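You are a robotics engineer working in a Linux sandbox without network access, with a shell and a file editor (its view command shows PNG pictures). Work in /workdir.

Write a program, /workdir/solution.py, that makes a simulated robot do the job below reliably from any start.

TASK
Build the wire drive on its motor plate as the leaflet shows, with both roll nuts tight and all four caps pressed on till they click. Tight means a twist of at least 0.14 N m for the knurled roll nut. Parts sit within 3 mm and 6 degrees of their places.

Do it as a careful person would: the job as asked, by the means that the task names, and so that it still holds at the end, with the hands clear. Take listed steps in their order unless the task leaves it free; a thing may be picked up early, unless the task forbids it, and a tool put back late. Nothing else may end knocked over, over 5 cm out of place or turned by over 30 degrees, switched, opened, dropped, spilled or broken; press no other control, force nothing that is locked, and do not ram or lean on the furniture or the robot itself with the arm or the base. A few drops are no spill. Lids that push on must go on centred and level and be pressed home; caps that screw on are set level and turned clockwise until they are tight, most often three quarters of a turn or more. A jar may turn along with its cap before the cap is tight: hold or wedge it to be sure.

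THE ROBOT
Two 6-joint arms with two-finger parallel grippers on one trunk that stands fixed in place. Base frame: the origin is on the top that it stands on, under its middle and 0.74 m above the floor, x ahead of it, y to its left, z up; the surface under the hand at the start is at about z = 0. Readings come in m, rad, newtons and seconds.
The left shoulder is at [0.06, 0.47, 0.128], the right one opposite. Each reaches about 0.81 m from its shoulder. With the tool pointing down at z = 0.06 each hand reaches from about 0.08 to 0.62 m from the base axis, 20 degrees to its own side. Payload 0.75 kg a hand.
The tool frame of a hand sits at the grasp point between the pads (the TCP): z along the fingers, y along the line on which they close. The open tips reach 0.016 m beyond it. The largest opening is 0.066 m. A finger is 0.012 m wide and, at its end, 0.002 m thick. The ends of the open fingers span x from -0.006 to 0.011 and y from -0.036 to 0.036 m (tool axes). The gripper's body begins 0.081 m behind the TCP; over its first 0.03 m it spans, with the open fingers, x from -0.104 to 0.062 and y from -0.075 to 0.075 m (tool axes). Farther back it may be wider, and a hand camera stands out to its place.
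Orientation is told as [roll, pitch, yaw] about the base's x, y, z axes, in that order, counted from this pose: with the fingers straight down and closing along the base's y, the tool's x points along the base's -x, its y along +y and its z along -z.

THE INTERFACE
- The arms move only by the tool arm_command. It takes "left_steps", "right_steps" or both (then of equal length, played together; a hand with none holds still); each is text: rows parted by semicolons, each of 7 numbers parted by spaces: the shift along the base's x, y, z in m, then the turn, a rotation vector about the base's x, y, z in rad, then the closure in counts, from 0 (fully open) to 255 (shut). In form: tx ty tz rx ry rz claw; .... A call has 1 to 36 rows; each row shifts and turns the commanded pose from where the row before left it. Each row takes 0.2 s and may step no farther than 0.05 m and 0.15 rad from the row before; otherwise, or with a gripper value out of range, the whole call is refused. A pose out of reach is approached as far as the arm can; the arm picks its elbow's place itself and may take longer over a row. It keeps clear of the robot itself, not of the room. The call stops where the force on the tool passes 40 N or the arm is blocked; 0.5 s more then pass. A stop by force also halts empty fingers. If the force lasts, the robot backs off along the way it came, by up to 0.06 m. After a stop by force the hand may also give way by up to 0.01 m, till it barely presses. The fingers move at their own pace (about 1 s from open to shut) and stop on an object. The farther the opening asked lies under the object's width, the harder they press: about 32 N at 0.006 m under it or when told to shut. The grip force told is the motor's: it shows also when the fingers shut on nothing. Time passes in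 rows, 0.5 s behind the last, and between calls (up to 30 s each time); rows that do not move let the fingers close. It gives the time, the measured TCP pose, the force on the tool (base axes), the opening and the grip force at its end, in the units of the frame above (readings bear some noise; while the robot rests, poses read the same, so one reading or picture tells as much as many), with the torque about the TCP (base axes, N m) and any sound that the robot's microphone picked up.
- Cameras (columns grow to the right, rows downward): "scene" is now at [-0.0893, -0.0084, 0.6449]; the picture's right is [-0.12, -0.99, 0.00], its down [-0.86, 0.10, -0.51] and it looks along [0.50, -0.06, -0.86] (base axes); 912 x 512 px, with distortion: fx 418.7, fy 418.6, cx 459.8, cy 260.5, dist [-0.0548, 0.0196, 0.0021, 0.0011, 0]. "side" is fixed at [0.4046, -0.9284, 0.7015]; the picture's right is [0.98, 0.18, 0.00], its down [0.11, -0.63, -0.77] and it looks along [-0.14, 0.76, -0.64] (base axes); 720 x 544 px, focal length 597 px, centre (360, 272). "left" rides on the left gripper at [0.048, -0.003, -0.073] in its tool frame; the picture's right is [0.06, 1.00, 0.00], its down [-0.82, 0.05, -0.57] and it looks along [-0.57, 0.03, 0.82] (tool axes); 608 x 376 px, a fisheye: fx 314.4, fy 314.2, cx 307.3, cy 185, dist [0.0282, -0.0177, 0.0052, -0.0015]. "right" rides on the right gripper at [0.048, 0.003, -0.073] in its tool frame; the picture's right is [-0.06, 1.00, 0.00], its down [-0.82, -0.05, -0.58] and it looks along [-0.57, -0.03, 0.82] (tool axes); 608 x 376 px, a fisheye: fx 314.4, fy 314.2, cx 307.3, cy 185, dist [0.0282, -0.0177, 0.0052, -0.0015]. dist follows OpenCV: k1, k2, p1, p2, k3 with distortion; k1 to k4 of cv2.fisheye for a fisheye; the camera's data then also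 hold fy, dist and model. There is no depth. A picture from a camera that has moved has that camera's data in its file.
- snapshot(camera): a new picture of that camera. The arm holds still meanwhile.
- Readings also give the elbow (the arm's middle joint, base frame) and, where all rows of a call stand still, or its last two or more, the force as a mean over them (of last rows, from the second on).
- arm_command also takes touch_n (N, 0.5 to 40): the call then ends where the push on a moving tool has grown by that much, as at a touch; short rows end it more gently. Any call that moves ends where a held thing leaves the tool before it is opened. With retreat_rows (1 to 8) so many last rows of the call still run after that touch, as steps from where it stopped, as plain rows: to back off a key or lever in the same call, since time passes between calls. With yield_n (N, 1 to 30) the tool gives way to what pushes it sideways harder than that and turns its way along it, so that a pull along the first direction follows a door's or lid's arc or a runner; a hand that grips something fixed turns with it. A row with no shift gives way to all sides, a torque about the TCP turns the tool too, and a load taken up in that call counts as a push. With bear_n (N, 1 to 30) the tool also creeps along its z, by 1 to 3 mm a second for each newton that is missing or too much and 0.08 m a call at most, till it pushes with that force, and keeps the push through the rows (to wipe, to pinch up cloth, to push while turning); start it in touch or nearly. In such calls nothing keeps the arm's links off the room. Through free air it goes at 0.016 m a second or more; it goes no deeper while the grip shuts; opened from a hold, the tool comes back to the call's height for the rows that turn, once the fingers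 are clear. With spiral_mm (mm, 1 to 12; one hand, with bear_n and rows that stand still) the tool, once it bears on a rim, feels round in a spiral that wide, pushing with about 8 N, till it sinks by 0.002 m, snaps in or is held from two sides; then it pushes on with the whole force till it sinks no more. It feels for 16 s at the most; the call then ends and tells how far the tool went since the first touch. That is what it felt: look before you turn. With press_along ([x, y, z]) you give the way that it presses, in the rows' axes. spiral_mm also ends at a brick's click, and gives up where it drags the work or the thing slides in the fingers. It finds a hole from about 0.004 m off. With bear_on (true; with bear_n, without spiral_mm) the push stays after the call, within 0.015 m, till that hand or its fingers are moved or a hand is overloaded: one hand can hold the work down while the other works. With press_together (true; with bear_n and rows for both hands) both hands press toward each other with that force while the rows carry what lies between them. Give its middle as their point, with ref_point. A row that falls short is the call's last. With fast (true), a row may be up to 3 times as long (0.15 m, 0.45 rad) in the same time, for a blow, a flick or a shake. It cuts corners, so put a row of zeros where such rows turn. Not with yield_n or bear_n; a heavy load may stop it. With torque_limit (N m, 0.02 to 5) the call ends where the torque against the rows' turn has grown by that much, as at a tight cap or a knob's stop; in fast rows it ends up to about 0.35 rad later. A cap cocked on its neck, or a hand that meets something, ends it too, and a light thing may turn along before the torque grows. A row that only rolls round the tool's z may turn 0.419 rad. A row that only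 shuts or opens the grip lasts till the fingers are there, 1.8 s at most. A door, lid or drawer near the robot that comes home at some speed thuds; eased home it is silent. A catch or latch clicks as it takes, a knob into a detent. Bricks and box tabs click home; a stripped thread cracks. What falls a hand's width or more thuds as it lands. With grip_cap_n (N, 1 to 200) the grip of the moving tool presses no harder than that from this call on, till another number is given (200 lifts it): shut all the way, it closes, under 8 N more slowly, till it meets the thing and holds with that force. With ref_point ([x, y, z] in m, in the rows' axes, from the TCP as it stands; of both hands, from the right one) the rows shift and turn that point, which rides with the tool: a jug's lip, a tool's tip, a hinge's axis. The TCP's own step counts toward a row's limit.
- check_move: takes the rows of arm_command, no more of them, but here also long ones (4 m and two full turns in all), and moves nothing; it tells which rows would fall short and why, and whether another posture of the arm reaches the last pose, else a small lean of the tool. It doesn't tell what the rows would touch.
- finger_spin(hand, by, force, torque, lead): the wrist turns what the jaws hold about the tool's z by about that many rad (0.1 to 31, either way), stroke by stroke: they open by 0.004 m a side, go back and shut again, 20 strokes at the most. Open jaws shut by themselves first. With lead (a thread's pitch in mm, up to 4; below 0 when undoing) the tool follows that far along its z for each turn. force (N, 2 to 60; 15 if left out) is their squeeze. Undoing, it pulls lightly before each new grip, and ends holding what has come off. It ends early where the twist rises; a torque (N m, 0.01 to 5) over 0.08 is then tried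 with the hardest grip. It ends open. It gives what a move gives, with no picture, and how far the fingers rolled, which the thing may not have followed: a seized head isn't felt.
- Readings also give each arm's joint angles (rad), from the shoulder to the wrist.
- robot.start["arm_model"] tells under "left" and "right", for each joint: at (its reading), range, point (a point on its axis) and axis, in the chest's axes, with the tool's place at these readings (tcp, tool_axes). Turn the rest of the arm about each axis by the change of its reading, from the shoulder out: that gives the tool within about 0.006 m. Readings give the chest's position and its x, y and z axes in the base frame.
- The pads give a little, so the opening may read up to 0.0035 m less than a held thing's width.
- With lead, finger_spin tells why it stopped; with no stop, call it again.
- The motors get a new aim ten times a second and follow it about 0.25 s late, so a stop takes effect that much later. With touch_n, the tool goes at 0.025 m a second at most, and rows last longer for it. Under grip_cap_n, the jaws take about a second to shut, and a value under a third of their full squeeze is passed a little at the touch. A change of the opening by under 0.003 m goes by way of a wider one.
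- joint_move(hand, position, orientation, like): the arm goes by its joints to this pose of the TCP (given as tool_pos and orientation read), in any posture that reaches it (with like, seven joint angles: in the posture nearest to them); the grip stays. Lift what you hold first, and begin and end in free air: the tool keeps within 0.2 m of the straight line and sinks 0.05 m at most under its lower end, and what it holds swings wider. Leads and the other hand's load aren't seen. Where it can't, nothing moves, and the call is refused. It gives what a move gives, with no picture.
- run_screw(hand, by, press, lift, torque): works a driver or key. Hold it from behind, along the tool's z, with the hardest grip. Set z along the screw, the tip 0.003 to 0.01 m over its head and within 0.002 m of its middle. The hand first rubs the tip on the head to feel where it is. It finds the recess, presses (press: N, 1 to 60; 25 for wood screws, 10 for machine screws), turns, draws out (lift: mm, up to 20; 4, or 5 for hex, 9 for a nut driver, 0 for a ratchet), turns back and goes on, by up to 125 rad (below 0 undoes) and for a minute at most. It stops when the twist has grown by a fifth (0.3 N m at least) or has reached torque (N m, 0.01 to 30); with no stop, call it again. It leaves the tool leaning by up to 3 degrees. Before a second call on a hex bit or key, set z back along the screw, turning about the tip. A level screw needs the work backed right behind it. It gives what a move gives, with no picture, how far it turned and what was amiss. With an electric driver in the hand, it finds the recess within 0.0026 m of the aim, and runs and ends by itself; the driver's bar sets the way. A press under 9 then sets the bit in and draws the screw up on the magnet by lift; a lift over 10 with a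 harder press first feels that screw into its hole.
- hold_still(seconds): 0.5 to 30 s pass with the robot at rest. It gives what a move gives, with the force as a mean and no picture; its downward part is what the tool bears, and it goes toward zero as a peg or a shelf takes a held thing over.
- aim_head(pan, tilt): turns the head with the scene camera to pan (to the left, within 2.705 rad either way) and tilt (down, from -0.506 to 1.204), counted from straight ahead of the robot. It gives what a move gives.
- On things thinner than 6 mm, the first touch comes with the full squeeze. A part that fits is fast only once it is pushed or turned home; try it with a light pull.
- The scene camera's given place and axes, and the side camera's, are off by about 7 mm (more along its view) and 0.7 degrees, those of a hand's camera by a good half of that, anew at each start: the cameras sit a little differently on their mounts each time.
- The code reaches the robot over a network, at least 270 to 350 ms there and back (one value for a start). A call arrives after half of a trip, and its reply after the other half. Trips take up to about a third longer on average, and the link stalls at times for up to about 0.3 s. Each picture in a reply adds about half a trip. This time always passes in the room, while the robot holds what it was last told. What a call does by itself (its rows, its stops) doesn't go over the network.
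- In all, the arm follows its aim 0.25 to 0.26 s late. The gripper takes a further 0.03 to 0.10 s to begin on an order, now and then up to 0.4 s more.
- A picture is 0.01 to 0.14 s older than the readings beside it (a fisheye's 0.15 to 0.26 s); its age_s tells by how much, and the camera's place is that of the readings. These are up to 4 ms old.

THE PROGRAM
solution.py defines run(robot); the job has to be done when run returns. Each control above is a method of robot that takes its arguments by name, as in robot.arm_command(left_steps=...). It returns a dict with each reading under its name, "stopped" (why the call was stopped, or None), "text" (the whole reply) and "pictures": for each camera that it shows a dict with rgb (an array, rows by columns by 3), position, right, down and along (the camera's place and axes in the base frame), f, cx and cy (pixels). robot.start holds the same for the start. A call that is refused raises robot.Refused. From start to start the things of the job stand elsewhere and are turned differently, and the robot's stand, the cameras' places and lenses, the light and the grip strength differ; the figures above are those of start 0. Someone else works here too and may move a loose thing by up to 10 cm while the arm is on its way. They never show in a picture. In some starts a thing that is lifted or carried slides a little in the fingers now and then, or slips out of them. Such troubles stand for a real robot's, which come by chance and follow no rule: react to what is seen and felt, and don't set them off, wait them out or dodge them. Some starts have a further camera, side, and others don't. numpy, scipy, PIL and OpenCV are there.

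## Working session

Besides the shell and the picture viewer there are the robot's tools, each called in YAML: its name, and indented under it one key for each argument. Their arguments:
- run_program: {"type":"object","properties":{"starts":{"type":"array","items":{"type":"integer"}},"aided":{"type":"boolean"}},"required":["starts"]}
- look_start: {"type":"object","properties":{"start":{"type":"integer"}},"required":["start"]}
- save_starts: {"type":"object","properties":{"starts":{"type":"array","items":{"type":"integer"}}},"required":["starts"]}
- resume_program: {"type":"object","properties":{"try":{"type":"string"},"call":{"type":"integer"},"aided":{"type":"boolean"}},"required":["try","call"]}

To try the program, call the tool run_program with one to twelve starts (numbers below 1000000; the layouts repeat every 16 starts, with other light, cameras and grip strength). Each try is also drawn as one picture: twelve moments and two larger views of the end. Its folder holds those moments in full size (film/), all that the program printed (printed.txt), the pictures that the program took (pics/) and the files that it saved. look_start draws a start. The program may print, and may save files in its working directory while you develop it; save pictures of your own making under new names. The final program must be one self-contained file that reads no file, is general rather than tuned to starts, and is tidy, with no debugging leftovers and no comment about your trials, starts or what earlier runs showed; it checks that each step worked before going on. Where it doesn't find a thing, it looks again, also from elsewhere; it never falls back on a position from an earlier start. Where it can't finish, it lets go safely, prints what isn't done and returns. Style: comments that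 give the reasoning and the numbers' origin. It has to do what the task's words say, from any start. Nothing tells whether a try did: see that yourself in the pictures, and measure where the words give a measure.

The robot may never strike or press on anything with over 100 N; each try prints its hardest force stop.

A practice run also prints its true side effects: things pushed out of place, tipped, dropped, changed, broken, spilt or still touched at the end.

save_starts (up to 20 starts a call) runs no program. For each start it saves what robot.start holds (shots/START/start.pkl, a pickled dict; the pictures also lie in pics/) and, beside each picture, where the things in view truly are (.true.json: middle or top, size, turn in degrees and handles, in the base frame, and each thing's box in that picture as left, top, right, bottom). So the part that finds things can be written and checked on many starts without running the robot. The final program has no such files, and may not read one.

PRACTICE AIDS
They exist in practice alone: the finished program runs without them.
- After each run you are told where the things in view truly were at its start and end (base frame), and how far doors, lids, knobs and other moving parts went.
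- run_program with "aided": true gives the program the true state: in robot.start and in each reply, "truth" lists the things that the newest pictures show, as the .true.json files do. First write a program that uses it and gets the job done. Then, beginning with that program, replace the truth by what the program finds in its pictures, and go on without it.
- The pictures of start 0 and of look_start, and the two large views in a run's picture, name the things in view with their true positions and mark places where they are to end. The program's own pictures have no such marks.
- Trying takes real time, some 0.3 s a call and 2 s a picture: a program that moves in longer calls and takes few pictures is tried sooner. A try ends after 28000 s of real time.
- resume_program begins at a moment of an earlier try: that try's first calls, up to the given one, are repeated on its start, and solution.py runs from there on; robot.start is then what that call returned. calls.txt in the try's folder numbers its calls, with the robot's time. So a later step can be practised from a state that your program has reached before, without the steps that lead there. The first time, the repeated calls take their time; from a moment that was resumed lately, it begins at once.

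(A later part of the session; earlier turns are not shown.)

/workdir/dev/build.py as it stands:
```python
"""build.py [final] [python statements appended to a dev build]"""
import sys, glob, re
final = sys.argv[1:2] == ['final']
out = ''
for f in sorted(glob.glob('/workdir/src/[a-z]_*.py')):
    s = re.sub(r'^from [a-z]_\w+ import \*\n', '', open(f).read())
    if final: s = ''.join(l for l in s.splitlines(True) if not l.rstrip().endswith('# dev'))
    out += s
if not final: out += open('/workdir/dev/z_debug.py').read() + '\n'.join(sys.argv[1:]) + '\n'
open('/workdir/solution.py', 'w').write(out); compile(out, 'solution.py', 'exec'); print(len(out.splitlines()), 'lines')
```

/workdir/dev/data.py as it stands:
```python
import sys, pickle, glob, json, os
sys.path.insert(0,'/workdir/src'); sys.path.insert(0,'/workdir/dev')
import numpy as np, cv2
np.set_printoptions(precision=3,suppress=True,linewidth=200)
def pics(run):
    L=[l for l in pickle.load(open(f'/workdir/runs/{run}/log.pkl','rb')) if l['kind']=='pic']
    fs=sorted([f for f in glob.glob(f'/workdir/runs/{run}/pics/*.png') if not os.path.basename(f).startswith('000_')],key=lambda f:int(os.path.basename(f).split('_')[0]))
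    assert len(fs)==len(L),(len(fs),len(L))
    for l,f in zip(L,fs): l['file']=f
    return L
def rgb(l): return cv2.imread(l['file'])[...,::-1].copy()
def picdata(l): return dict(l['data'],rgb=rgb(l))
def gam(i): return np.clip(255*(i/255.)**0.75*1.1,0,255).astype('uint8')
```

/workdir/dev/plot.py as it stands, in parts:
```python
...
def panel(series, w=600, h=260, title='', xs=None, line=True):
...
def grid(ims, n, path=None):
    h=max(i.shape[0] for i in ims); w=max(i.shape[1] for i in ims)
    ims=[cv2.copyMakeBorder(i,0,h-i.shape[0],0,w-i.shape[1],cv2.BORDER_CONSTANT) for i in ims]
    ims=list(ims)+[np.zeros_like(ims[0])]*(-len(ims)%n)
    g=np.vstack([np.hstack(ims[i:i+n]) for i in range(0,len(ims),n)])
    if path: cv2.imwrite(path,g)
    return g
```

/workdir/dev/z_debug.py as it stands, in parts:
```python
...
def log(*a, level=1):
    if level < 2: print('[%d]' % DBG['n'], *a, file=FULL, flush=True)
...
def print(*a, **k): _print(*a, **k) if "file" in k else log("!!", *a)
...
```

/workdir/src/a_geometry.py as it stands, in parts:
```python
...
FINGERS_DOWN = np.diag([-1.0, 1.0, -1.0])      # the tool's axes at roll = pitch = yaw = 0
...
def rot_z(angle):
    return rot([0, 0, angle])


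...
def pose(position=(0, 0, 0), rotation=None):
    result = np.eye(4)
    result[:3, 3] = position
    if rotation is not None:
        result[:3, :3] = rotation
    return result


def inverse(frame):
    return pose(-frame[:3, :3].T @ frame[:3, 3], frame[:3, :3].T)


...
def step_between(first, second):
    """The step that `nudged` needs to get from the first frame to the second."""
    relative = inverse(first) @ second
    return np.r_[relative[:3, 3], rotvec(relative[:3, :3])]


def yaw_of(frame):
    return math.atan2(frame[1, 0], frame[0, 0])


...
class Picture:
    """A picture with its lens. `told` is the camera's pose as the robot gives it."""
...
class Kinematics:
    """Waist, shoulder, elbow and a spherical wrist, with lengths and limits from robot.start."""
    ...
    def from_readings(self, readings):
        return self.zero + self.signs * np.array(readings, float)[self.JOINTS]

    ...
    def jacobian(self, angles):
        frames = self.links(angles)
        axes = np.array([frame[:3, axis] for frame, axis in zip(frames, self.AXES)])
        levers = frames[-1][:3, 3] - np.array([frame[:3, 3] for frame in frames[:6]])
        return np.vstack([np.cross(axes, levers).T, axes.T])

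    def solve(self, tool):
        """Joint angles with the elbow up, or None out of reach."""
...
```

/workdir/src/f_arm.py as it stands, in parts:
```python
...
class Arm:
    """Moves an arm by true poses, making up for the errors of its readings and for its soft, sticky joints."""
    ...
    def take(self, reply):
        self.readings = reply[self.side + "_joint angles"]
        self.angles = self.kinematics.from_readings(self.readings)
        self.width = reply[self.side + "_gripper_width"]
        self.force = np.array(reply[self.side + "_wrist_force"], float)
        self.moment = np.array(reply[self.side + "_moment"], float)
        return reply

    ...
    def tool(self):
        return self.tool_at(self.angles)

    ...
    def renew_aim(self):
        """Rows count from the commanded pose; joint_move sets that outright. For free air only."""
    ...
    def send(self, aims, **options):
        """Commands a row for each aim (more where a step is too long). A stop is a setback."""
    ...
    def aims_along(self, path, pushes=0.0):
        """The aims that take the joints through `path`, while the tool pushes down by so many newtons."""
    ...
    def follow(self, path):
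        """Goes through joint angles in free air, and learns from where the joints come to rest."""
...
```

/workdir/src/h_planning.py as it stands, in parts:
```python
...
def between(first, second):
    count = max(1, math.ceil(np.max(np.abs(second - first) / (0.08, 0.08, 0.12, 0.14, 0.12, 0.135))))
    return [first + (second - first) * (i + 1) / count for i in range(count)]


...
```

```bash
cd /workdir/dev; cat > servo.py <<'E'
from data import *
import plot
from f_arm import *
def load(run):
    D=pickle.load(open(f'/workdir/runs/{run}/dbg.pkl','rb')); st=D['tape'][0][2]; K={s:Kinematics(st,s) for s in ('left','right')}; out=[]
    for r in D['servo']:
        i=r['n']+r['calls']-1
        if i>=len(D['tape']) or D['tape'][i][0]!='arm_command': continue
        rep=D['tape'][i][2]; s=r['side']; k=K[s]; q=k.from_readings(rep[s+'_joint angles'])
        r.update(q=q,k=k,rep=rep,tau=k.jacobian(q).T@np.r_[rep[s+'_wrist_force'],rep[s+'_moment']],run=run,ok=not rep['stopped'] and 'reach' not in rep['text'],fk=k.tool(q)[:3,3]-rep[s+'_tool_pos']); out.append(r)
    return out
if __name__=='__main__':
    np.set_printoptions(precision=1)
    R=sum((load(f'008_start{s}') for s in (3,0,2)),[])
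    for r in R:
        if r['run']=='008_start3' and (196<=r['n']<=207 or 338<=r['n']<=346): print(r['n'],r['caller'][:6],r['exact'],'elbow %.2f'%r['q'][2],r['sense'],'moved',(r['q']-r['q0'])*1000,'q-aim',(r['q']-r['aims'][-1])*1000,'tau',r['tau'][1:3])
    for run in ('008_start3','008_start0','008_start2'):
        for s in ('left','right'):
            S=[r for r in R if r['run']==run and r['side']==s]; k=S[0]['k']; print(run,s,np.array([k.upper_arm,k.forearm,k.hand,*k.shoulder])*1e4,k.zero*1000,'fk',np.mean([r['fk'] for r in S],0)*1000,np.std([r['fk'] for r in S],0)*1000)
    R=[r for r in R if r['ok'] and r['exact']]
    P=[]
    for j in range(6):
        G=[[r for r in R if r['sense'][j]==d and r['caller']=='follow'] for d in (1,-1,0)]
        P.append(plot.panel([[np.clip((r['q']-r['aims'][-1])[j]*1000,-50,50) for r in g] for g in G],xs=[[r['q'][2] for r in g] for g in G],line=False,title='j%d q-aim vs elbow (blue +, green -, red 0)'%j))
    for j in (1,2,4):
        G=[[r for r in R if a<r['q'][2]<b] for a,b in ((0,.8),(.8,1.3),(1.3,4))]
        P.append(plot.panel([[r['tau'][j] for r in g] for g in G],xs=[[np.clip((r['q']-r['aims'][-1])[j]*1000,-50,50) for r in g] for g in G],line=False,title='j%d tau vs q-aim'%j))
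    plot.grid(P,3,'../tmp/a.png')
E
python3 servo.py
```

```text
197 follow True elbow 2.18 [1 0 0 0 0 0] moved [  2.   3.   0.   2. -11.  -5.] q-aim [-6.3 12.8  6.   2.  -8.2 -5. ] tau [-0.4 -0.1]
198 follow True elbow 2.18 [1 0 0 0 1 0] moved [ 5.  4.  0.  0.  2. -2.] q-aim [ -0.9  13.8   6.    0.  -12.5  -2. ] tau [0.1 1.5]
199 follow True elbow 2.18 [-1  0  0  0  1  0] moved [0. 3. 0. 0. 0. 0.] q-aim [  5.   12.8   5.9   0.  -10.1   0. ] tau [-0.3  1.7]
200 set_op True elbow 2.18 [0 0 0 0 0 0] moved [-4.  0.  0.  0. -2.  0.] q-aim [-4.   9.9  5.9  0.   0.8  0. ] tau [-2.3 -0.2]
201 follow True elbow 2.14 [ 0 -1 -1  0  1  0] moved [ -3. -70. -36.   5. 110.  -7.] q-aim [ -3.   27.8  17.7   5.  -14.3  -7. ] tau [1.6 0.8]
203 follow True elbow 0.51 [-1  1  1 -1 -1  1] moved [ -246.   840. -1634.    -7.   791.    23.] q-aim [ 1.9  4.3 13.7  1.4 -6.7  1. ] tau [-2.1 -1.6]
205 follow True elbow 0.58 [ 0 -1  1  1 -1 -1] moved [  0.   0.  73.   4. -65.  -5.] q-aim [ 0.  43.7  5.4  1.1 -2.3 -0.6] tau [-1.6 -5.7]
207 insert True elbow 0.60 [ 0 -1  1 -1 -1  1] moved [ 0. -6. 13.  0. -8.  0.] q-aim [  0.   40.6 -17.8   5.6  24.2  -3.8] tau [-3.1 -5.1]
338 follow True elbow 0.76 [-1 -1  1  1 -1 -1] moved [ -865.   461. -1065.    23.   605.  -134.] q-aim [ -4.7  31.2  23.1   0.7 -12.6  -0.6] tau [-1.3 -5.3]
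340 follow True elbow 0.80 [ 1  1  1 -1 -1  1] moved [ 12.   5.  46.  -4. -50.  10.] q-aim [ 1.3  5.4 10.8 -0.4 -3.1  6.2] tau [-1.9 -1.2]
341 follow True elbow 0.82 [-1  0  0  0  0  0] moved [ -4.   0.  14.   2. -21.   0.] q-aim [  1.5  19.4  22.4   2.  -12.7   0. ] tau [-1.3 -3.8]
342 follow True elbow 0.83 [0 0 0 0 1 0] moved [-1.  0. 12.  3. -5. -1.] q-aim [ -1.   19.4  20.4   3.  -13.6  -1. ] tau [-0.4 -1.7]
343 follow True elbow 0.84 [ 0  0  0  0 -1  0] moved [  0.   0.   8.   0. -14.   0.] q-aim [ 0.  19.4 16.4  0.  -8.3  0. ] tau [-2.2 -4.2]
345 insert True elbow 0.84 [ 0  1 -1 -1  1 -1] moved [ 0.  0.  0.  0.  1. -7.] q-aim [  0.    1.1  23.3   4.6 -12.4   2.2] tau [0.1 3.4]
346 insert True elbow 0.83 [ 0  1  1 -1  1 -1] moved [ 0.  6. -5. -1.  7.  0.] q-aim [ 0.  -1.4  0.8  3.7 -9.3  2.2] tau [-6.2 -5.1]
008_start3 left [3058.5 3000.  1997.1  599.  4700.  1280. ] [  -0.   195.8 -195.8    0.3   -0.7   -0.7] fk [-0. -0. -0.] [0.3 0.3 0.3]
008_start3 right [ 3058.6  2999.8  1998.2   599.  -4700.   1280. ] [   0.2  195.8 -196.     0.    -0.4    1. ] fk [-0.2  0.1 -0.1] [0.3 0.3 0.3]
008_start0 left [3058.4 3000.3 1997.2  599.  4700.  1282. ] [   0.   195.7 -195.8    0.3   -0.5   -0.8] fk [0.  0.  0.3] [0.4 0.3 0.3]
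008_start0 right [ 3058.4  3000.6  1997.3   599.  -4700.   1282. ] [   0.1  195.4 -195.1   -0.7   -0.6    0.5] fk [-0.1 -0.1  0.1] [0.3 0.2 0.3]
008_start2 left [3059.  2999.5 1998.1  599.  4700.  1279. ] [  -0.2  196.  -196.2    0.2   -0.6   -0.8] fk [-0.  -0.1 -0.1] [0.3 0.2 0.3]
008_start2 right [ 3058.8  3000.1  1997.1   599.  -4700.   1279. ] [  -0.1  195.6 -195.8   -0.    -0.7    0.6] fk [ 0.1 -0.   0. ] [0.3 0.2 0.3]
```

View /workdir/tmp/a.png

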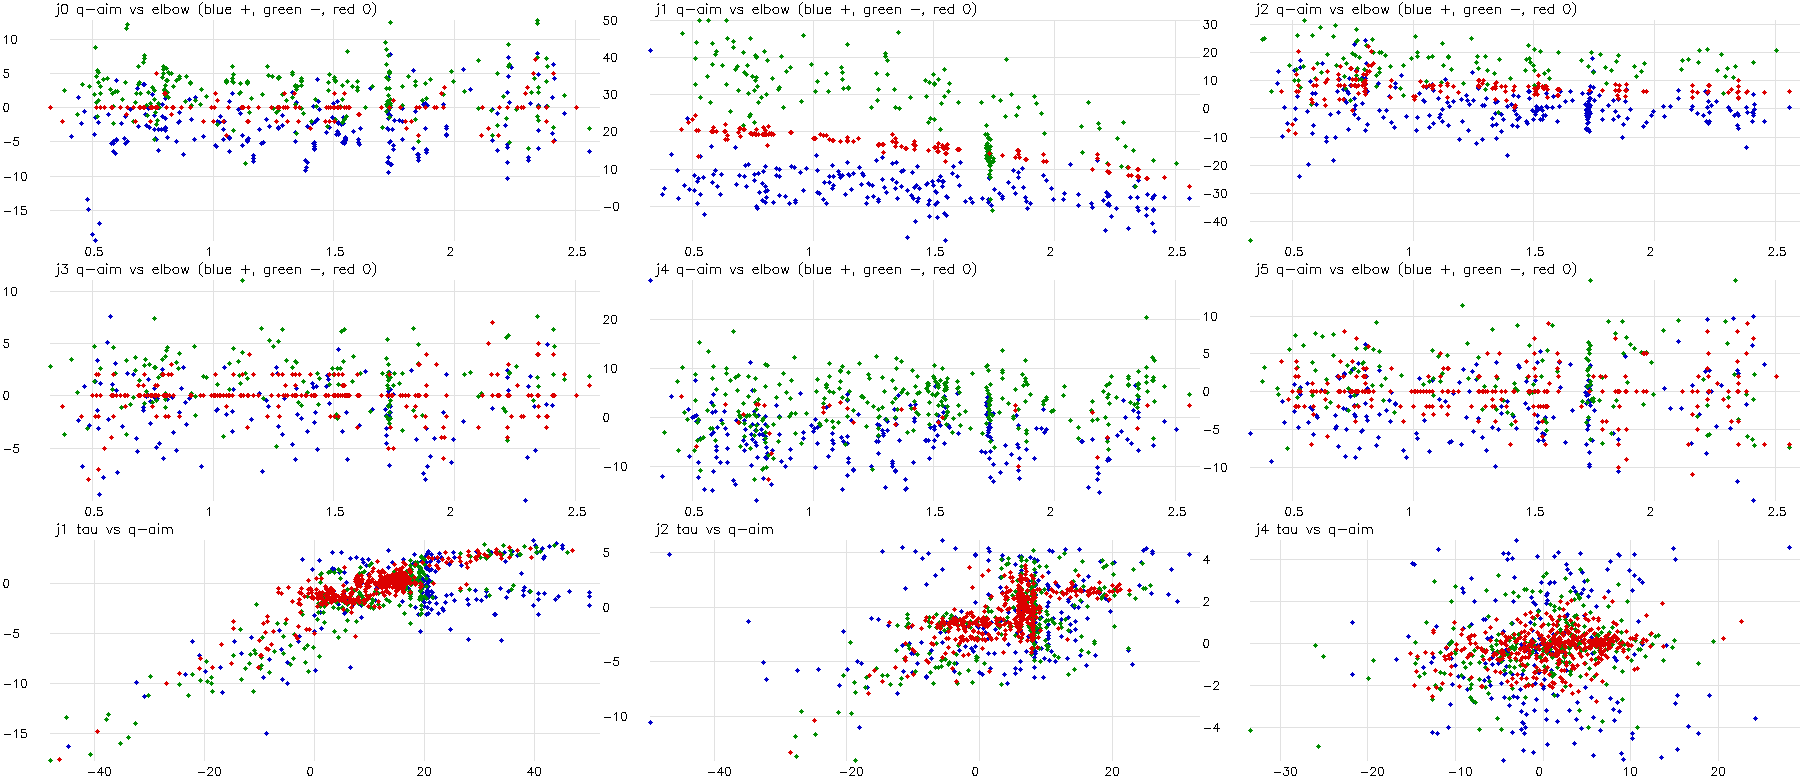

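```bash
cd /workdir/dev; cat > servo2.py <<'E'
from servo import *
np.set_printoptions(precision=2)
R=sum((load(f'008_start{s}') for s in (3,0,2)),[])
F=[r for r in R if r['ok'] and r['exact'] and r['caller']=='follow']
class A: pass
def lag(r):
    a=A(); a.kinematics=r['k']; a.habit=np.zeros((3,6)); return Arm.lag(a,r['q'],r['sense'])
for r in F: r['s']=(r['q']-r['aims'][-1]-lag(r))*1000
G=[r for r in F if np.all(r['sense'][[1,2,4]]!=0) and np.abs(r['s']).max()<25]
S=np.array([r['s'] for r in G]); print(len(G),'mean',S.mean(0),'sd',S.std(0)); print(np.corrcoef(S.T))
def cart(r,v): c=r['k'].jacobian(r['q'])@v; Z=rot_z(r['q'][0]); return np.r_[c[:3]@Z,c[3:]@Z]
C=np.array([cart(r,r['s']) for r in G]); print('cart mean',C.mean(0),'sd',C.std(0)); print(np.corrcoef(C.T))
X=np.array([np.concatenate([cart(r,(r['aims'][-1]-r['aims'][-2])*1000),r['sense'],[1]]) for r in G])
B=np.linalg.lstsq(X,C,rcond=None)[0]; print(B.T); print((C-X@B).std(0))
# serial correlation
pairs=[(cart(a,a['s']),cart(b,b['s'])) for a,b in zip(G,G[1:]) if a['run']==b['run'] and a['side']==b['side'] and b['n']-a['n']<=2]
print('serial',[round(np.corrcoef([p[0][i] for p in pairs],[p[1][i] for p in pairs])[0,1],2) for i in range(6)])
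# all-still calls
T=[r for r in R if r['ok'] and not r['sense'].any() and r['caller']=='set_opening' and r['rep'][r['side']+'_gripper_width']>0.06]
for r in T[:14]: print(r['n'],'daim',np.round((r['aims'][-1]-r['aim0'])*1000),'moved',np.round((r['q']-r['q0'])*1000))
E
python3 servo2.py
```

```text
378 mean [-0.11  1.39  0.29 -0.03 -3.67 -0.01] sd [3.36 4.97 6.21 3.37 6.15 4.21]
[[ 1.   -0.1   0.03 -0.14  0.06  0.52]
 [-0.1   1.   -0.48 -0.05  0.13 -0.06]
 [ 0.03 -0.48  1.    0.08 -0.67  0.09]
 [-0.14 -0.05  0.08  1.   -0.07 -0.24]
 [ 0.06  0.13 -0.67 -0.07  1.   -0.02]
 [ 0.52 -0.06  0.09 -0.24 -0.02  1.  ]]
cart mean [ 0.59 -0.08 -0.72 -0.02 -2.    0.01] sd [1.15 1.38 2.09 3.14 5.28 3.82]
[[ 1.   -0.11  0.1  -0.05 -0.47  0.02]
 [-0.11  1.    0.09  0.4  -0.03  0.38]
 [ 0.1   0.09  1.   -0.03 -0.57  0.07]
 [-0.05  0.4  -0.03  1.   -0.04 -0.03]
 [-0.47 -0.03 -0.57 -0.04  1.   -0.02]
 [ 0.02  0.38  0.07 -0.03 -0.02  1.  ]]
[[-0.12 -0.06  0.02  0.04  0.01  0.01  0.14  0.09 -0.47 -0.08 -0.48 -0.04  0.61]
 [-0.   -0.08  0.03 -0.06  0.05  0.    0.61 -0.12 -0.01  0.7  -0.25  0.16 -0.07]
 [-0.38 -0.05 -0.12  0.07  0.01 -0.02  0.24 -0.03  0.18  0.12 -0.07 -0.12 -0.99]
 [ 0.84 -0.15  0.13 -0.47  0.27  0.03  0.17 -0.34  0.93  2.57  0.1   0.55  0.09]
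 [ 0.92  0.17 -0.18 -0.22  0.05 -0.02 -0.52  0.17  0.58 -0.29  1.69  0.12 -1.81]
 [-0.28 -0.12 -0.05 -0.11  0.37 -0.12  1.73 -0.12 -0.04 -0.33 -0.35 -0.98 -0.16]]
[1.11 1.17 2.01 2.21 5.14 3.42]
serial [np.float64(0.47), np.float64(0.14), np.float64(0.23), np.float64(-0.14), np.float64(0.22), np.float64(0.16)]
61 daim [ 0. 18.  7.  0. -9. -4.] moved [ 0.  0. -3.  0.  0.  0.]
87 daim [ 0. 14.  7.  0. -8.  3.] moved [ 0.  0. -2. -2.  0.  0.]
121 daim [  0.  15.  10.   0. -12.  -2.] moved [ 0.  0. -2.  0. -2.  0.]
161 daim [ 0. -7. -1.  0. -7.  0.] moved [ 0.  1. -2.  0.  0.  0.]
191 daim [  0.  17.  15.   2. -18.   0.] moved [ 0.  0.  0.  0. -7.  0.]
277 daim [ 0. 19.  6.  0. -5.  0.] moved [ 0.  0.  0.  0. -9.  0.]
301 daim [ 5. 21.  3. -2. -4.  7.] moved [ 2.  0. -1.  0. -2.  0.]
326 daim [ 2. 22.  6.  0. -8.  0.] moved [  3.  -2.   9.   0. -15.   2.]
355 daim [  0.  21.  11.   1. -13.  -3.] moved [  0.   0.  14.   2. -19.   0.]
401 daim [ -2.  17.  21.   4. -20.  -5.] moved [  0.   0.   6.   0. -12.   0.]
503 daim [ 0. 12. 11.  2. -7.  2.] moved [ 0.  0.  0.  0. -3.  0.]
530 daim [ -2.  14.  10.   0. -11.   3.] moved [-5.  0. -2.  2.  0.  0.]
64 daim [-3. 14.  3.  2.  1. -7.] moved [0. 0. 0. 0. 0. 0.]
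88 daim [ 0. 15.  0.  0.  2. -6.] moved [ 0. -4.  0.  0. -2.  0.]
```

```bash
cd /workdir/dev; cat > servo3.py <<'E'
from servo import *
class A: pass
def lag(r):
    a=A(); a.kinematics=r['k']; a.habit=np.zeros((3,6)); return Arm.lag(a,r['q'],r['sense'])
def cart(r,v): c=r['k'].jacobian(r['q'])@v; Z=rot_z(r['q'][0]); return np.r_[c[:3]@Z,c[3:]@Z]
P=[]
for run,side in (('008_start3','left'),('008_start0','right')):
    R=load(run); D=pickle.load(open(f'/workdir/runs/{run}/dbg.pkl','rb'))
    print([i for i,t in enumerate(D['tape']) if t[0]=='joint_move' and t[1]['hand']==side])
    G=[r for r in R if r['ok'] and r['side']==side and r['caller']=='follow' and np.all(r['sense'][[1,2,4]]!=0)]
    C=np.clip([cart(r,(r['q']-r['aims'][-1]-lag(r))*1000) for r in G],-15,15); n=[r['n'] for r in G]
    P+=[plot.panel(list(np.clip(C.T[:3],-7,7)),w=1600,h=230,xs=[n]*3,title=run+' radial(blue) tang(green) z(red)'),plot.panel(list(C.T[3:]),w=1600,h=200,xs=[n]*3,title='rot')]
plot.grid(P,1,'../tmp/a.png')
E
python3 servo3.py
```

```text
[1, 101, 251, 407, 412, 417, 422, 467]
[3, 228, 233, 238, 243, 248, 253, 383]
```

View /workdir/tmp/a.png

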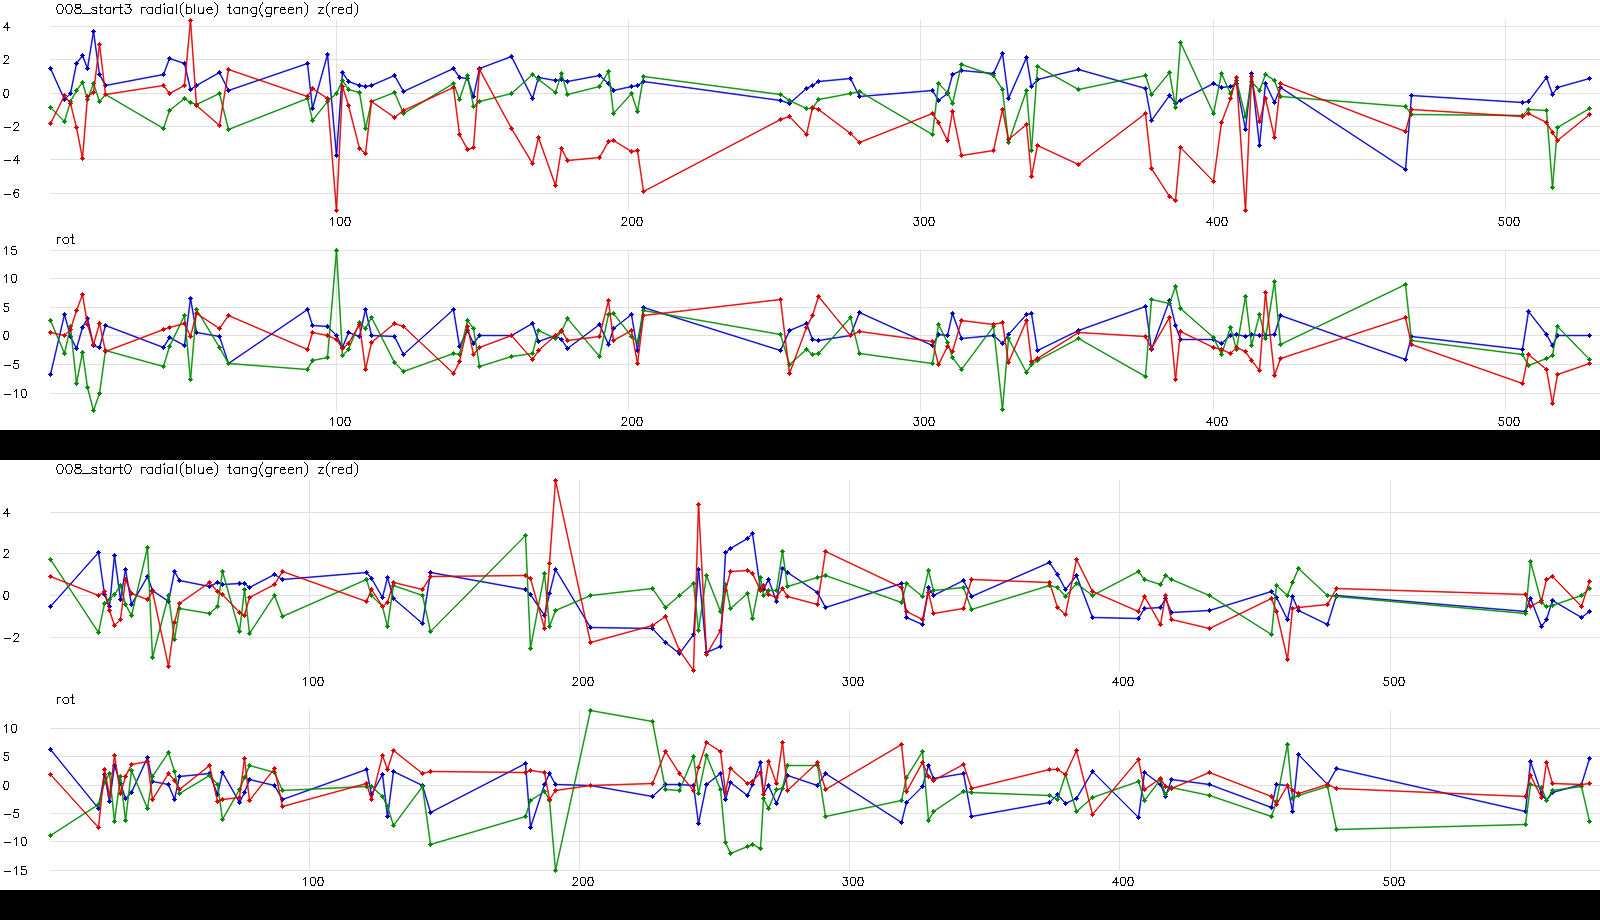

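```bash
cd /workdir/dev; cat > servo4.py <<'E'
from servo import *
np.set_printoptions(precision=2)
class A: pass
def lag(r):
    a=A(); a.kinematics=r['k']; a.habit=np.zeros((3,6)); return Arm.lag(a,r['q'],r['sense'])
def cam(d): return Picture(dict(d,rgb=np.zeros((2,2,3)))).told
rows=[]
for run in ('008_start3','008_start0','008_start2'):
    R=load(run); D=pickle.load(open(f'/workdir/runs/{run}/dbg.pkl','rb')); st=D['tape'][0][2]
    for r in R:
        i=r['n']+r['calls']; s=r['side']; k=r['k']
        if i<len(D['tape']) and D['tape'][i][0]=='snapshot' and D['tape'][i][1]['camera']==s and r['caller']=='follow' and r['exact'] and r['ok'] and r['q'][2]>0.8:
            X=inverse(k.tool(k.from_readings(st[s+'_joint angles'])))@cam(st['pictures'][s])
            q2=k.solve(cam(D['tape'][i][2]['pictures'][s])@inverse(X))
            rows.append(((q2-r['q'])*1000,(r['q']-r['aims'][-1]-lag(r))*1000,r['sense'],np.diff(np.vstack([r['aim0']]*6+[r['aims']]),axis=0)[::-1][:6]*1000))
print(D['tape'][8][2].keys(), D['tape'][8][2]['pictures'])
d,s,se,steps=(np.array(x) for x in zip(*rows)); print(len(d),'later motion sd',d.std(0),'mean along sense',(d*se).mean(0),'surprise sd',s.std(0),'after',(s+d).std(0))
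for j in range(6):
    m=(se[:,j]!=0)&(np.abs(s[:,j])<20); X=np.c_[np.clip(steps[m][:,:,j],-200,200),se[m,j],np.ones(m.sum())]; b=np.linalg.lstsq(X,s[m,j],rcond=None)[0]; print(j,b,s[m,j].std().round(2),(s[m,j]-X@b).std().round(2))
E
python3 servo4.py
```

```text
dict_keys(['stopped', 'text', 'taken', 'truth', 'pictures']) {'left': {'position': array([0.29, 0.12, 0.27]), 'right': array([0.8, 0.6, 0. ]), 'down': array([ 0.49, -0.66,  0.57]), 'along': array([ 0.34, -0.46, -0.82]), 'f': 314.4, 'cx': 307.3, 'cy': 185.0, 'fy': 314.2, 'dist': array([ 0.03, -0.02,  0.01, -0.  ]), 'model': 'fisheye', 'age_s': 0.228}}
225 later motion sd [2.32 2.74 3.89 1.39 2.22 2.86] mean along sense [-0.11  0.25  0.41  0.22  0.27 -0.16] surprise sd [3.43 4.12 4.68 3.17 6.02 4.54] after [3.97 5.34 6.22 3.31 5.95 5.05]
0 [ 0.29 -0.66  0.19 -0.01  0.06 -0.04  1.85 -0.1 ] 3.75 3.25
1 [-1.22  0.03  0.26  0.03 -0.02  0.02 -0.66  2.18] 4.27 4.08
2 [-4.18  1.46  0.32  0.02 -0.02  0.02 -0.03 -0.49] 4.84 4.79
3 [-0.04 -0.75  0.36 -0.2   0.    0.13  2.59 -0.07] 3.7 2.76
4 [-1.5  -0.88  0.76  0.07 -0.03  0.01  1.14 -3.28] 5.97 5.66
5 [-1.96  1.21 -0.16  0.01 -0.03  0.02  1.32  0.1 ] 4.93 4.67
```

```bash
cd /workdir/dev; cat > servo5.py <<'E'
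from servo import *
np.set_printoptions(precision=2)
def cam(d): return Picture(dict(d,rgb=np.zeros((2,2,3)))).told
for run in ('008_start3','008_start0'):
    R=load(run); D=pickle.load(open(f'/workdir/runs/{run}/dbg.pkl','rb')); st=D['tape'][0][2]
    for s in ('left','right'):
        o=[]
        for r in R:
            i=r['n']+r['calls']; k=r['k']
            if r['side']==s and i<len(D['tape']) and D['tape'][i][0]=='snapshot' and D['tape'][i][1]['camera']==s:
                X=inverse(k.tool(k.from_readings(st[s+'_joint angles'])))@cam(st['pictures'][s])
                o.append(step_between(k.tool(r['q']),cam(D['tape'][i][2]['pictures'][s])@inverse(X))*1000)
        o=np.array(o); print(run,s,o.mean(0),o.std(0),np.median(np.abs(o-np.median(o,0)),0)*1.48)
print(D['tape'][8][2]['pictures']['left']['position'].tolist(),D['tape'][8][2]['pictures']['left']['right'].tolist())
print(o[:12])
E
python3 servo5.py
```

```text
008_start3 left [ 0.09  0.17  0.29 -0.45  0.37 -0.32] [0.28 0.31 0.37 1.1  1.09 0.92] [0.25 0.35 0.39 0.96 0.98 0.91]
008_start3 right [ 1.36  0.38  0.16  0.27 -1.01 -0.56] [1.02 0.85 0.41 1.05 1.   1.05] [1.17 0.88 0.48 1.07 0.67 0.95]
008_start0 left [-0.08  0.63  0.35 -0.31 -0.15 -0.89] [0.29 0.33 0.35 1.33 1.05 1.07] [0.2  0.29 0.34 1.51 1.11 0.93]
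008_start0 right [-0.7   0.4  -0.53  0.52 -1.32  0.86] [0.67 0.68 0.33 0.98 1.23 0.98] [0.45 0.63 0.28 1.   0.89 0.9 ]
[0.2569, 0.0077, 0.2511] [0.893, 0.45, -0.0091]
[[-0.19  0.79 -0.11  0.36 -0.14 -1.89]
 [-0.3   0.06 -0.33 -1.04 -0.74  0.7 ]
 [-0.91 -1.13 -0.47  0.59 -0.79  0.96]
 [-0.43  0.18 -0.54  2.17 -0.63  0.51]
 [-0.34  0.3  -0.67 -1.92 -4.98 -0.25]
 [-2.13  0.35 -0.28  1.07 -1.92  1.16]
 [-0.85  0.81  0.3  -0.18  0.19  0.11]
 [-0.5   0.79 -0.17  0.37 -1.27  1.03]
 [-0.68  0.88 -0.38  2.02 -1.67  0.03]
 [-0.57  1.11 -0.54  0.85 -1.35  0.2 ]
 [-1.52  1.23 -0.81  1.35 -3.56 -0.63]
 [-0.93  1.44 -1.36  1.29 -2.71 -0.4 ]]
```

```bash
cd /workdir; cat > dev/x_servo.py <<'E'
def _run(robot):
    a=Arm(robot,'left'); a.renew_aim(); K=a.kinematics
    q=K.solve(pose((0.42,0.3,0.2),FINGERS_DOWN)); a.follow(between(a.angles,q)); a.send(a.aims_along([a.angles]))
    def series(tag,d,n=14,rows=1,jm=False,**kw):
        o=[]
        for i in range(n):
            aim=a.aim+np.array(d)/1000
            if jm:
                tool=K.tool(aim); turn=tool[:3,:3]@FINGERS_DOWN; t=DBG['t']
                a.take(robot.joint_move(hand='left',position=tool[:3,3].tolist(),orientation=[math.atan2(turn[2,1],turn[2,2]),-math.asin(turn[2,0]),yaw_of(turn)],like=a.readings)); a.aim=aim
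            else: t=DBG['t']; a.send([aim]*rows,**kw)
            o.append((a.angles-a.aim)*1000)
        log(tag,'dt %.1f'%(DBG['t']-t))
        for j in (0,1,4,5): log('   j%d'%j,' '.join('%3.0f'%v for v in np.array(o)[:,j]))
    series('zero',[0]*6,6)
    series('roll+10',[0,0,0,0,0,10])
    series('roll+40',[0,0,0,0,0,40])
    series('waist+1',[1,0,0,0,0,0])
    series('waist+10',[10,0,0,0,0,0])
    series('waist+10 4 rows',[10,0,0,0,0,0],rows=4)
    series('pitch+2',[0,0,0,0,2,0])
    series('all -10',[-10,10,10,0,-10,-10])
    series('all -10 touch',[-10,-10,-10,0,10,-10],touch_n=39)
    series('all jm',[-10,10,10,0,-10,-10],jm=True)
    series('small jm',[-1,1,1,0,-1,-1],jm=True)
E
python3 dev/build.py "$(cat dev/x_servo.py)"
```

```text
1578 lines
```

run_program:
  starts: [3]
  aided: true

```text
start 3: the program ran to its end; ended at 162 s after 149 calls; force stops 0; side effects: none; picture: runs/009_start3/film.png
truly, at the start (base frame, m): motor pinion middle [0.129, 0.27, 0.012], turned 59.0 degrees; inlet guide middle [0.272, 0.199, 0.015], turned 85.0 degrees; middle guide middle [0.516, -0.351, 0.015], turned 158.0 degrees; outlet guide middle [0.304, -0.331, 0.015], turned 40.0 degrees; drive gear middle [0.351, 0.158, 0.011], turned -48.0 degrees; grooved feed roll middle [0.48, 0.481, 0.006], turned 61.0 degrees; pressure arm middle [0.406, 0.268, 0.015], turned 94.0 degrees; smooth pressure roll middle [0.182, 0.378, 0.006], turned 75.0 degrees; spring tensioner middle [0.319, 0.443, 0.011], turned 0.0 degrees; drive gear middle [0.402, -0.112, 0.011], turned -37.0 degrees; grooved feed roll middle [0.139, -0.045, 0.006], turned 46.0 degrees; pressure arm middle [0.434, -0.27, 0.015], turned -30.0 degrees; smooth pressure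 roll middle [0.417, 0.039, 0.006], turned 121.0 degrees; spring tensioner middle [0.13, -0.306, 0.011], turned 174.0 degrees; knurled roll nut middle [0.216, 0.252, 0.008], turned 29.0 degrees; pivot cap middle [0.444, 0.387, 0.007], turned -63.0 degrees
truly, at the end (base frame, m): motor pinion middle [0.129, 0.27, 0.012], turned 59.0 degrees; inlet guide middle [0.272, 0.199, 0.015], turned 85.0 degrees; middle guide middle [0.516, -0.351, 0.015], turned 158.0 degrees; outlet guide middle [0.304, -0.331, 0.015], turned 40.0 degrees; drive gear middle [0.351, 0.158, 0.011], turned -48.0 degrees; grooved feed roll middle [0.48, 0.481, 0.006], turned 61.0 degrees; pressure arm middle [0.406, 0.268, 0.015], turned 94.0 degrees; smooth pressure roll middle [0.182, 0.378, 0.006], turned 75.0 degrees; spring tensioner middle [0.319, 0.443, 0.011], turned 0.0 degrees; drive gear middle [0.402, -0.112, 0.011], turned -37.0 degrees; grooved feed roll middle [0.139, -0.045, 0.006], turned 46.0 degrees; pressure arm middle [0.434, -0.27, 0.015], turned -30.0 degrees; smooth pressure roll middle [0.417, 0.039, 0.006], turned 121.0 degrees; spring tensioner middle [0.13, -0.306, 0.011], turned 174.0 degrees; knurled roll nut middle [0.216, 0.252, 0.008], turned 29.0 degrees; pivot cap middle [0.444, 0.387, 0.007], turned -63.0 degrees
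t=162 real=72 cpu=2
```

```bash
cd /workdir; cut -d']' -f2- runs/009_start3/full.txt | cut -c1-150 | uniq
```

```text
 zero dt 1.0
    j0   0   0   0   0   0   2
    j1  17  17  17  17  17  17
    j4   4   4   4   4   4   4
    j5   0   0   0   0   0   0
 roll+10 dt 1.1
    j0   2   2   2   2   2   2   2   2   2   2   2   2   2   0
    j1  17  17  17  17  17  17  17  17  17  17  17  17  15  15
    j4   4   6   6  -3  -1  -1  -1  -1  -5  -1  -3  -3  -3  -3
    j5  -3  -7  -0  -3  -8  -4  -5   1  -4  -7  -3  -1  -6  -3
 roll+40 dt 1.0
    j0   0   0   0   0   0   0   2   2   2   2   2   2   2   2
    j1  15  15  15  15  15  15  15  15  15  15  13  13  13  13
    j4  -3  -1  -3   1   1   1   1   1  -3   4  -1  -3   1  -3
    j5  -5  -5  -5  -1  -4  -4  -1  -6  -2  -6  -5  -5 -10  -0
 waist+1 dt 1.0
    j0   1   0  -1   1   0  -1   0   1   1   0  -1   0  -1  -2
    j1  13  13  13  13  13  13  13  13  13  13  13  13  13  13
    j4  -1  -1  -1  -1  -1  -1  -1  -1  -1  -1  -1  -1  -1  -1
    j5   4   4   4   2   2   2   2   2   2   2   2   4  -1  -1
 waist+10 dt 1.0
    j0   0  -1  -2   2  -5  -6  -2  -2  -5  -6  -0  -5  -3  -0
    j1  13  13  13  13  13  13  13  13  13  13  13  13  13  13
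    j4  -1  -1  -1  -1  -1   2  -1  -3   1  -1  -1   2  -3  -1
    j5   2   2   2   2   4  -1  -0   2   2  -1   4  -1  -0   4
 waist+10 4 rows dt 1.6
    j0  -2  -1  -1  -2  -3  -5  -4  -4  -1  -3  -1  -2  -0   1
    j1  13  13  13  13  13  13  13  13  13  13  13  13  13  13
    j4   1   1   1   1   2  -1  -1  -1  -1  -1  -1  -1  -1  -1
    j5   4  -0   2   2   2  -1  -0  -3  -0  -0   2   2   4   4
 pitch+2 dt 1.0
    j0   1   1   1   1   1   1   1   1   1   1   1   1   1   1
    j1  13  13  13  13  13  13  13  13  12  12  12  12  12  12
    j4  -3  -3  -5  -7  -9  -8  -6  -8 -10 -12  -4  -4  -6  -8
    j5   4   4   4   4   4   4   4   4   4   4   4   4   4   4
 all -10 dt 1.0
    j0   4   2   5   4   6   5   6   4   4   7   8   7   7   8
    j1   2   2   1  -0  -2  -0  -3  -0   2   4   3   3  -0   4
    j4  -2  -2  -3  -3  -2  -2  -3  -1   0   1   2   0   0  -1
    j5   7   1   4   4   7   6   7   5   7   6   9   9   8   9
 all -10 touch dt 1.2
    j0   6   6  10   6   6   5   7   4   7   4   5   6   6   5
    j1  16  24  31  29  28  28  32  30  33  26  29  28  28  26
    j4  -7  -5  -8  -4  -4  -7  -1  -7  -5 -10  -3  -2  -2  -3
    j5   7   7  11   8   7   7   8   6   7   3   4   5   3   5
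 all jm dt 1.0
    j0   5  -1   2   3   1   2   2   3   3   2   3   3   2   2
    j1  16   6   4   7   4   2   1   3  -0   2   3   2   2   1
    j4   4   0   6   4   5   3  -1   0   2  -1  -3   2   0  -1
    j5   2  -2   1   1   2   3   5   4   6   5   6   6   2   3
 small jm dt 1.0
    j0   3   4   3   4   4   5   4   5   2   3   4   4   3   4
    j1   7   6   5   4   3   4   3   2   1   6   5   4   5   4
    j4  -2  -1   0   1   1   0  -2  -1  -4   1   2   3   2   1
    j5   4   3   4   5   5   6   5   6   3   4   5   6   6   7
 end t=162 real=72 cpu=2
```

```bash
cd /workdir
grep -v "  open\|push 4\|fingers\|known\|push [12]" runs/008_start2/full.txt | cut -c1-200 | awk -F'[][]' '$2>=35 && $2<215' | grep -v "see plate" | head -64
```

```text
[35] calibrated right 7 [ -2.   1.  14. -28.  27.  11.  -4.  -3.  -1.   1.  -1.   7.] [1.8 3.  4.8 1.6 2.3 4.1 0.2 0.1 0.1 1.  1.4 1.3] [0.3218 0.0451 0.069 ]
[39] motor pinion [0.246 0.396] left cost 0.7 lean 0 final t=92 real=71 cpu=9
[42]     see motor pinion 0.73 330 [ 4.1 -0.2  1.2 -1.   0.2 -1.9]
[44]     see motor pinion 0.74 277 [ 0.4  0.   1.3  5.6  2.2 -0.7]
[46]   gripped 15.7 off [-0.   0.9  0.2 -6.1  1.5  8. ] [ 1.2 -0.7 -1.2]
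[48]     see held motor pinion 0.66 224 [-0.2  0.2  0.2 -1.   0.2 -4.1]
[50]     see held motor pinion 0.66 222 [ 0.  -0.   0.2 -0.8  0.1  1.8]
[54]    over [-0.7 -0.2 24.3  1.7  1.   7.4] [ 1.  -3.1 -0.9] [-0.02 -0.01 -0.01] 15.7 
[56]    down [ 0.  -0.7  0.6 -0.9 -2.5  2.7] [ 0.4 -0.7  4.8] [0.28 0.05 0.  ] 15.7 
[58]    push 8 [-0.5 -0.7 -1.1  0.8  0.6  3.2] [ 1.  -0.7 10.6] [-0.23  0.17  0.03] 15.7 
[64]    TRUE [0.291, 0.05, 0.084] [0.072, 0.096] yaw -180.0 tilt 0 off [ 3.  5. -0.]
[64] drive gear [0.18  0.091] left cost 0.6 lean 0 final t=135 real=106 cpu=11
[66]     see drive gear 0.61 501 [ 1.9 -5.8  1.   2.9  0.8 -6.1]
[68]     see drive gear 0.55 395 [ 0.4 -0.4  0.2 -1.5 -3.  -1.9]
[69]   gripped 19.1 off [ 1.7 -0.4 -0.1 -4.8  1.2  0.7] [-0.5 -0.5  0.4]
[71]     see held drive gear 0.59 382 [ 0.6 -0.1  0.1 -1.   0.4 -3.5]
[73]     see held drive gear 0.64 383 [-0.  -0.   0.1 -0.2  1.2  2.8]
[77]    over [-0.6  0.1 30.6  0.7  0.4  8.1] [ 3.  -7.   0.9] [ 0.23  0.11 -0.02] 19.1 
[79]    down [-0.5 -0.2  0.2  0.7  0.4  0.6] [ 0.6 -1.7  3.8] [0.29 0.06 0.  ] 19.1 
[81]    push 8 [-1.1  0.  -2.2  4.2  4.4 -1.2] [ 0.7 -2.1 13.5] [0.04 0.39 0.11] 19.1 
[87]    TRUE [0.305, 0.01, 0.083] [0.072, 0.094] yaw -52.0 tilt 0 off [ 3.  5. -0.]
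[87] drive gear [0.15  0.366] left cost 1.1 lean 0 final t=172 real=140 cpu=12
[89]     see drive gear 0.61 500 [-4.5  2.6  2.  -0.4 -7.  -5.9]
[91]     see drive gear 0.67 394 [ 0.7  0.7  1.4  2.2 -4.6  3. ]
[93]   gripped 19.1 off [  0.1  -0.2   0.7   0.2   1.3 -13.4] [ 3.2 -4.3  0.5]
[95]     see held drive gear 0.38 372 [-0.8 -0.8 -0.  -1.  -0.5  8. ]
[97]     see held drive gear 0.18 366 [ -1.6  -1.6   0.1   0.5  -0.6 -10.9]
[98]    over [-0.1  0.3 30.7  2.8 -2.5 -0.2] [ 2.  -3.   6.7] [0.41 0.1  0.04] 19.1 
[100]    down [  2.5  -6.4  25.5 -44.  -29.5   0. ] [ 2.1 -6.9 35.1] [0.67 0.64 0.13] 19.1 
[102]       ~ arm_command stops so far: 1, the hardest at 43 N | stopped in row 2 (left hand): the force on the tool passed its limit at 43 N (the readings are from after the stop); the commanded pose
[102] drive gear [0.146 0.362] left cost 1.1 lean 0 final t=203 real=168 cpu=13
[103]       ~ arm_command stops so far: 1, the hardest at 43 N
[104]       ~ joint_move stops so far: 1, the hardest at 43 N
[105]       ~ arm_command stops so far: 1, the hardest at 43 N
[106]     see drive gear 0.02 324 [-2.5 32.  -0.1 -0.3  0.3 97.8]
[107]       ~ aim_head stops so far: 1, the hardest at 43 N
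[109]       ~ aim_head stops so far: 1, the hardest at 43 N
[111]       ~ aim_head stops so far: 1, the hardest at 43 N
[113]       ~ aim_head stops so far: 1, the hardest at 43 N
[115]       ~ aim_head stops so far: 1, the hardest at 43 N
[117]       ~ aim_head stops so far: 1, the hardest at 43 N
[118] feed roll [ 0.335 -0.29 ] right cost 2.8 lean 0 final t=230 real=189 cpu=14
[119]       ~ arm_command stops so far: 1, the hardest at 43 N
[120]       ~ arm_command stops so far: 1, the hardest at 43 N
[121]     see feed roll 0.83 147 [ 9.1 -0.2 -1.8  1.   0.5 41.9]
[122]       ~ arm_command stops so far: 1, the hardest at 43 N
[123]     see feed roll 0.71 132 [-0.6 -0.6 -2.   2.3 -3.9 74.9]
[124]       ~ arm_command stops so far: 1, the hardest at 43 N
[125]       ~ arm_command stops so far: 1, the hardest at 43 N
[126]       ~ arm_command stops so far: 1, the hardest at 43 N
[126]   gripped 39.1 off [ -0.5  -1.2   0.8   5.3  10.5 129.6] [-2.8 -2.7  1.9]
[127]       ~ arm_command stops so far: 1, the hardest at 43 N
[128]     see held feed roll 0.53 132 [  1.    0.   -0.1   0.7   0.3 -23. ]
[129]       ~ arm_command stops so far: 1, the hardest at 43 N
[130]     see held feed roll 0.57 131 [  0.1   0.2  -0.1   0.7  -0.4 -39.4]
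[131]       ~ arm_command stops so far: 1, the hardest at 43 N
[132]       ~ arm_command stops so far: 1, the hardest at 43 N
[133]       ~ arm_command stops so far: 1, the hardest at 43 N
[134]       ~ arm_command stops so far: 1, the hardest at 43 N
[134]    over [  1.2  -0.2  20.3 -10.9  -1.8  12.3] [ -6.4 -14.8  -5.2] [ 0.3  -0.15 -0.02] 39.1 
[136]       ~ arm_command stops so far: 1, the hardest at 43 N
[136]    down [  2.    2.8  12.5  17.2 -12.8   5.4] [ 7.8 12.2 10.8] [-0.47  0.15  0.07] 39.1 stops so far: 1, the hardest at 43 N
[137]       ~ arm_command stops so far: 1, the hardest at 43 N
[138]       ~ arm_command stops so far: 1, the hardest at 43 N
```

```bash
cd /workdir; grep "final\|cost\|over\|down\|TRUE\|~\|spin" runs/008_start0/full.txt | cut -c1-170 | sed 's/ t=.*//; s/\] \[[-0-9. ]*\] \[[-0-9. ]*\]/]/' | grep -v "outlet\|out of reach" | awk -F'[][]' '$2>=120' | head -42; grep "out of reach" runs/008_start0/full.txt | head -2
```

```text
[134]    over [ 0.3  0.7 21.6  9.8 -5.1  9.9] 38.5 
[136]    down [  1.8   1.8  10.4  19.2 -10.8   2.9] 38.4 
[144]    TRUE [0.257, -0.137, 0.097] [0.078, 0.115] yaw 94.0 tilt 29 off [ 2.  2. -4.]
[144] feed roll [0.474 0.191] left cost 4.3 lean -10 final
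[156]    over [ 0.1  0.2 27.6 -9.9 -6.4  0.5] 38.8 
[158]    down [  0.5  -0.8  10.9 -16.5  -5.9   2.2] 38.8 
[166]    TRUE [0.255, -0.059, 0.088] [0.082, 0.094] yaw 18.0 tilt 0 off [0. 0. 0.]
[166] roll nut [0.404 0.313] left cost 5.2 lean 0 [0.125 0.045]
[176]   set down [125.   46.4  -1.5]
[178] roll nut [0.125 0.046] right cost 1.5 lean 0 final
[194]    over [ 0.2 -0.7 16.2  8.6 -4.5 14.7] 25.3 
[196]    down [  1.9   1.9   9.7  22.  -13.4   4.2] 25.3 
[201]       ~ finger_spin fingers rolled: 2.618 | strokes: 2 | stopped: the grip shut on nothing
[201]    spin [  -1.7   -5.7    3.9   14.1    5.  -597.5] 0.1 fingers rolled: 2.618 | strokes: 2 | stopped: the grip shut on nothing
[251] middle guide [ 0.196 -0.221] right cost 5.3 lean -20 [ 0.365 -0.42 ]
[265]   set down [ 365.7 -418.7    0.9]
[267] middle guide [ 0.366 -0.419] right cost 1.1 lean 0 final
[280]    over [-0.7  0.5 11.8 -5.2  3.8  1.4] 10.9 
[282]    down [ 0.  -0.9 -0.6 -5.2  1.7  2. ] 10.9 
[290]    TRUE [0.275, -0.1, 0.085] [0.07, 0.1] yaw -91.0 tilt 0 off [ 0. -1.  1.]
[290] inlet guide [0.12  0.229] left cost 0.8 lean 0 final
[307]    over [ 0.9  0.2  3.9 -4.6 -5.8 -1.8] 10.8 
[309]    down [ 0.8  0.6  0.3 -6.3 -2.1  4.6] 10.8 
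[317]    TRUE [0.275, -0.018, 0.085] [0.07, 0.1] yaw -90.0 tilt 0 off [ 0. -1.  1.]
[317] yellow pressure arm [ 0.35  -0.288] right cost 0.9 lean 0 final
[334]    over [ 0.8  0.1 30.3  8.3 -1.1 -4.9] 16.6 
[336]    down [ 0.5 -0.2 -1.1  0.4  5.1 -0.2] 16.6 
[344]    TRUE [0.314, -0.15, 0.087] [0.072, 0.101] yaw -90.0 tilt 0 off [-0. -0. -0.]
[344] orange pressure arm [0.399 0.01 ] left cost 5.7 lean -20 [ 0.08 -0.15]
[356]       ~ arm_command stopped in row 7 (left hand): the held thing left the tool; the commanded pose is now the measured one
[356] orange pressure arm [0.401 0.011] left cost 5.6 lean -20 [ 0.08 -0.15]
[370]   set down [  79.9 -150.7   -2.1]
[372] orange pressure arm [ 0.08  -0.151] right cost 1.0 lean 0 final
[382]       ~ arm_command stopped in row 8 (right hand): the held thing left the tool; the commanded pose is now the measured one
[382] orange pressure arm [ 0.084 -0.155] right cost 1.0 lean 0 final
[389] pivot cap [0.274 0.233] left cost 5.6 lean 0 [0.125 0.045]
[403]   set down [125.4  44.5  -1.6]
[405] pivot cap [0.125 0.045] right cost 1.9 lean 0 final
[422]    over [ 0.8  0.3 10.   3.6 -8.  -1.6] 15.9 
[424]    down [  2.1   2.3   8.   19.2 -14.1  -0.8] 15.9 
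[427]       ~ arm_command heard: snap
[435]    TRUE [0.335, -0.12, 0.101] [0.095, 0.108] yaw 68.0 tilt 0 off [ 0. -1.  2.]
[229]       ~ arm_command right hand out of reach, approached as far as the arm can: row 29 (row 29: the arm would meet the robot's body; short by 0.004 m and 0.0 rad)
[231]       ~ arm_command right hand out of reach, approached as far as the arm can: row 1 (row 1: the arm would meet the robot's body; short by 0.009 m and 0.0 rad)
```

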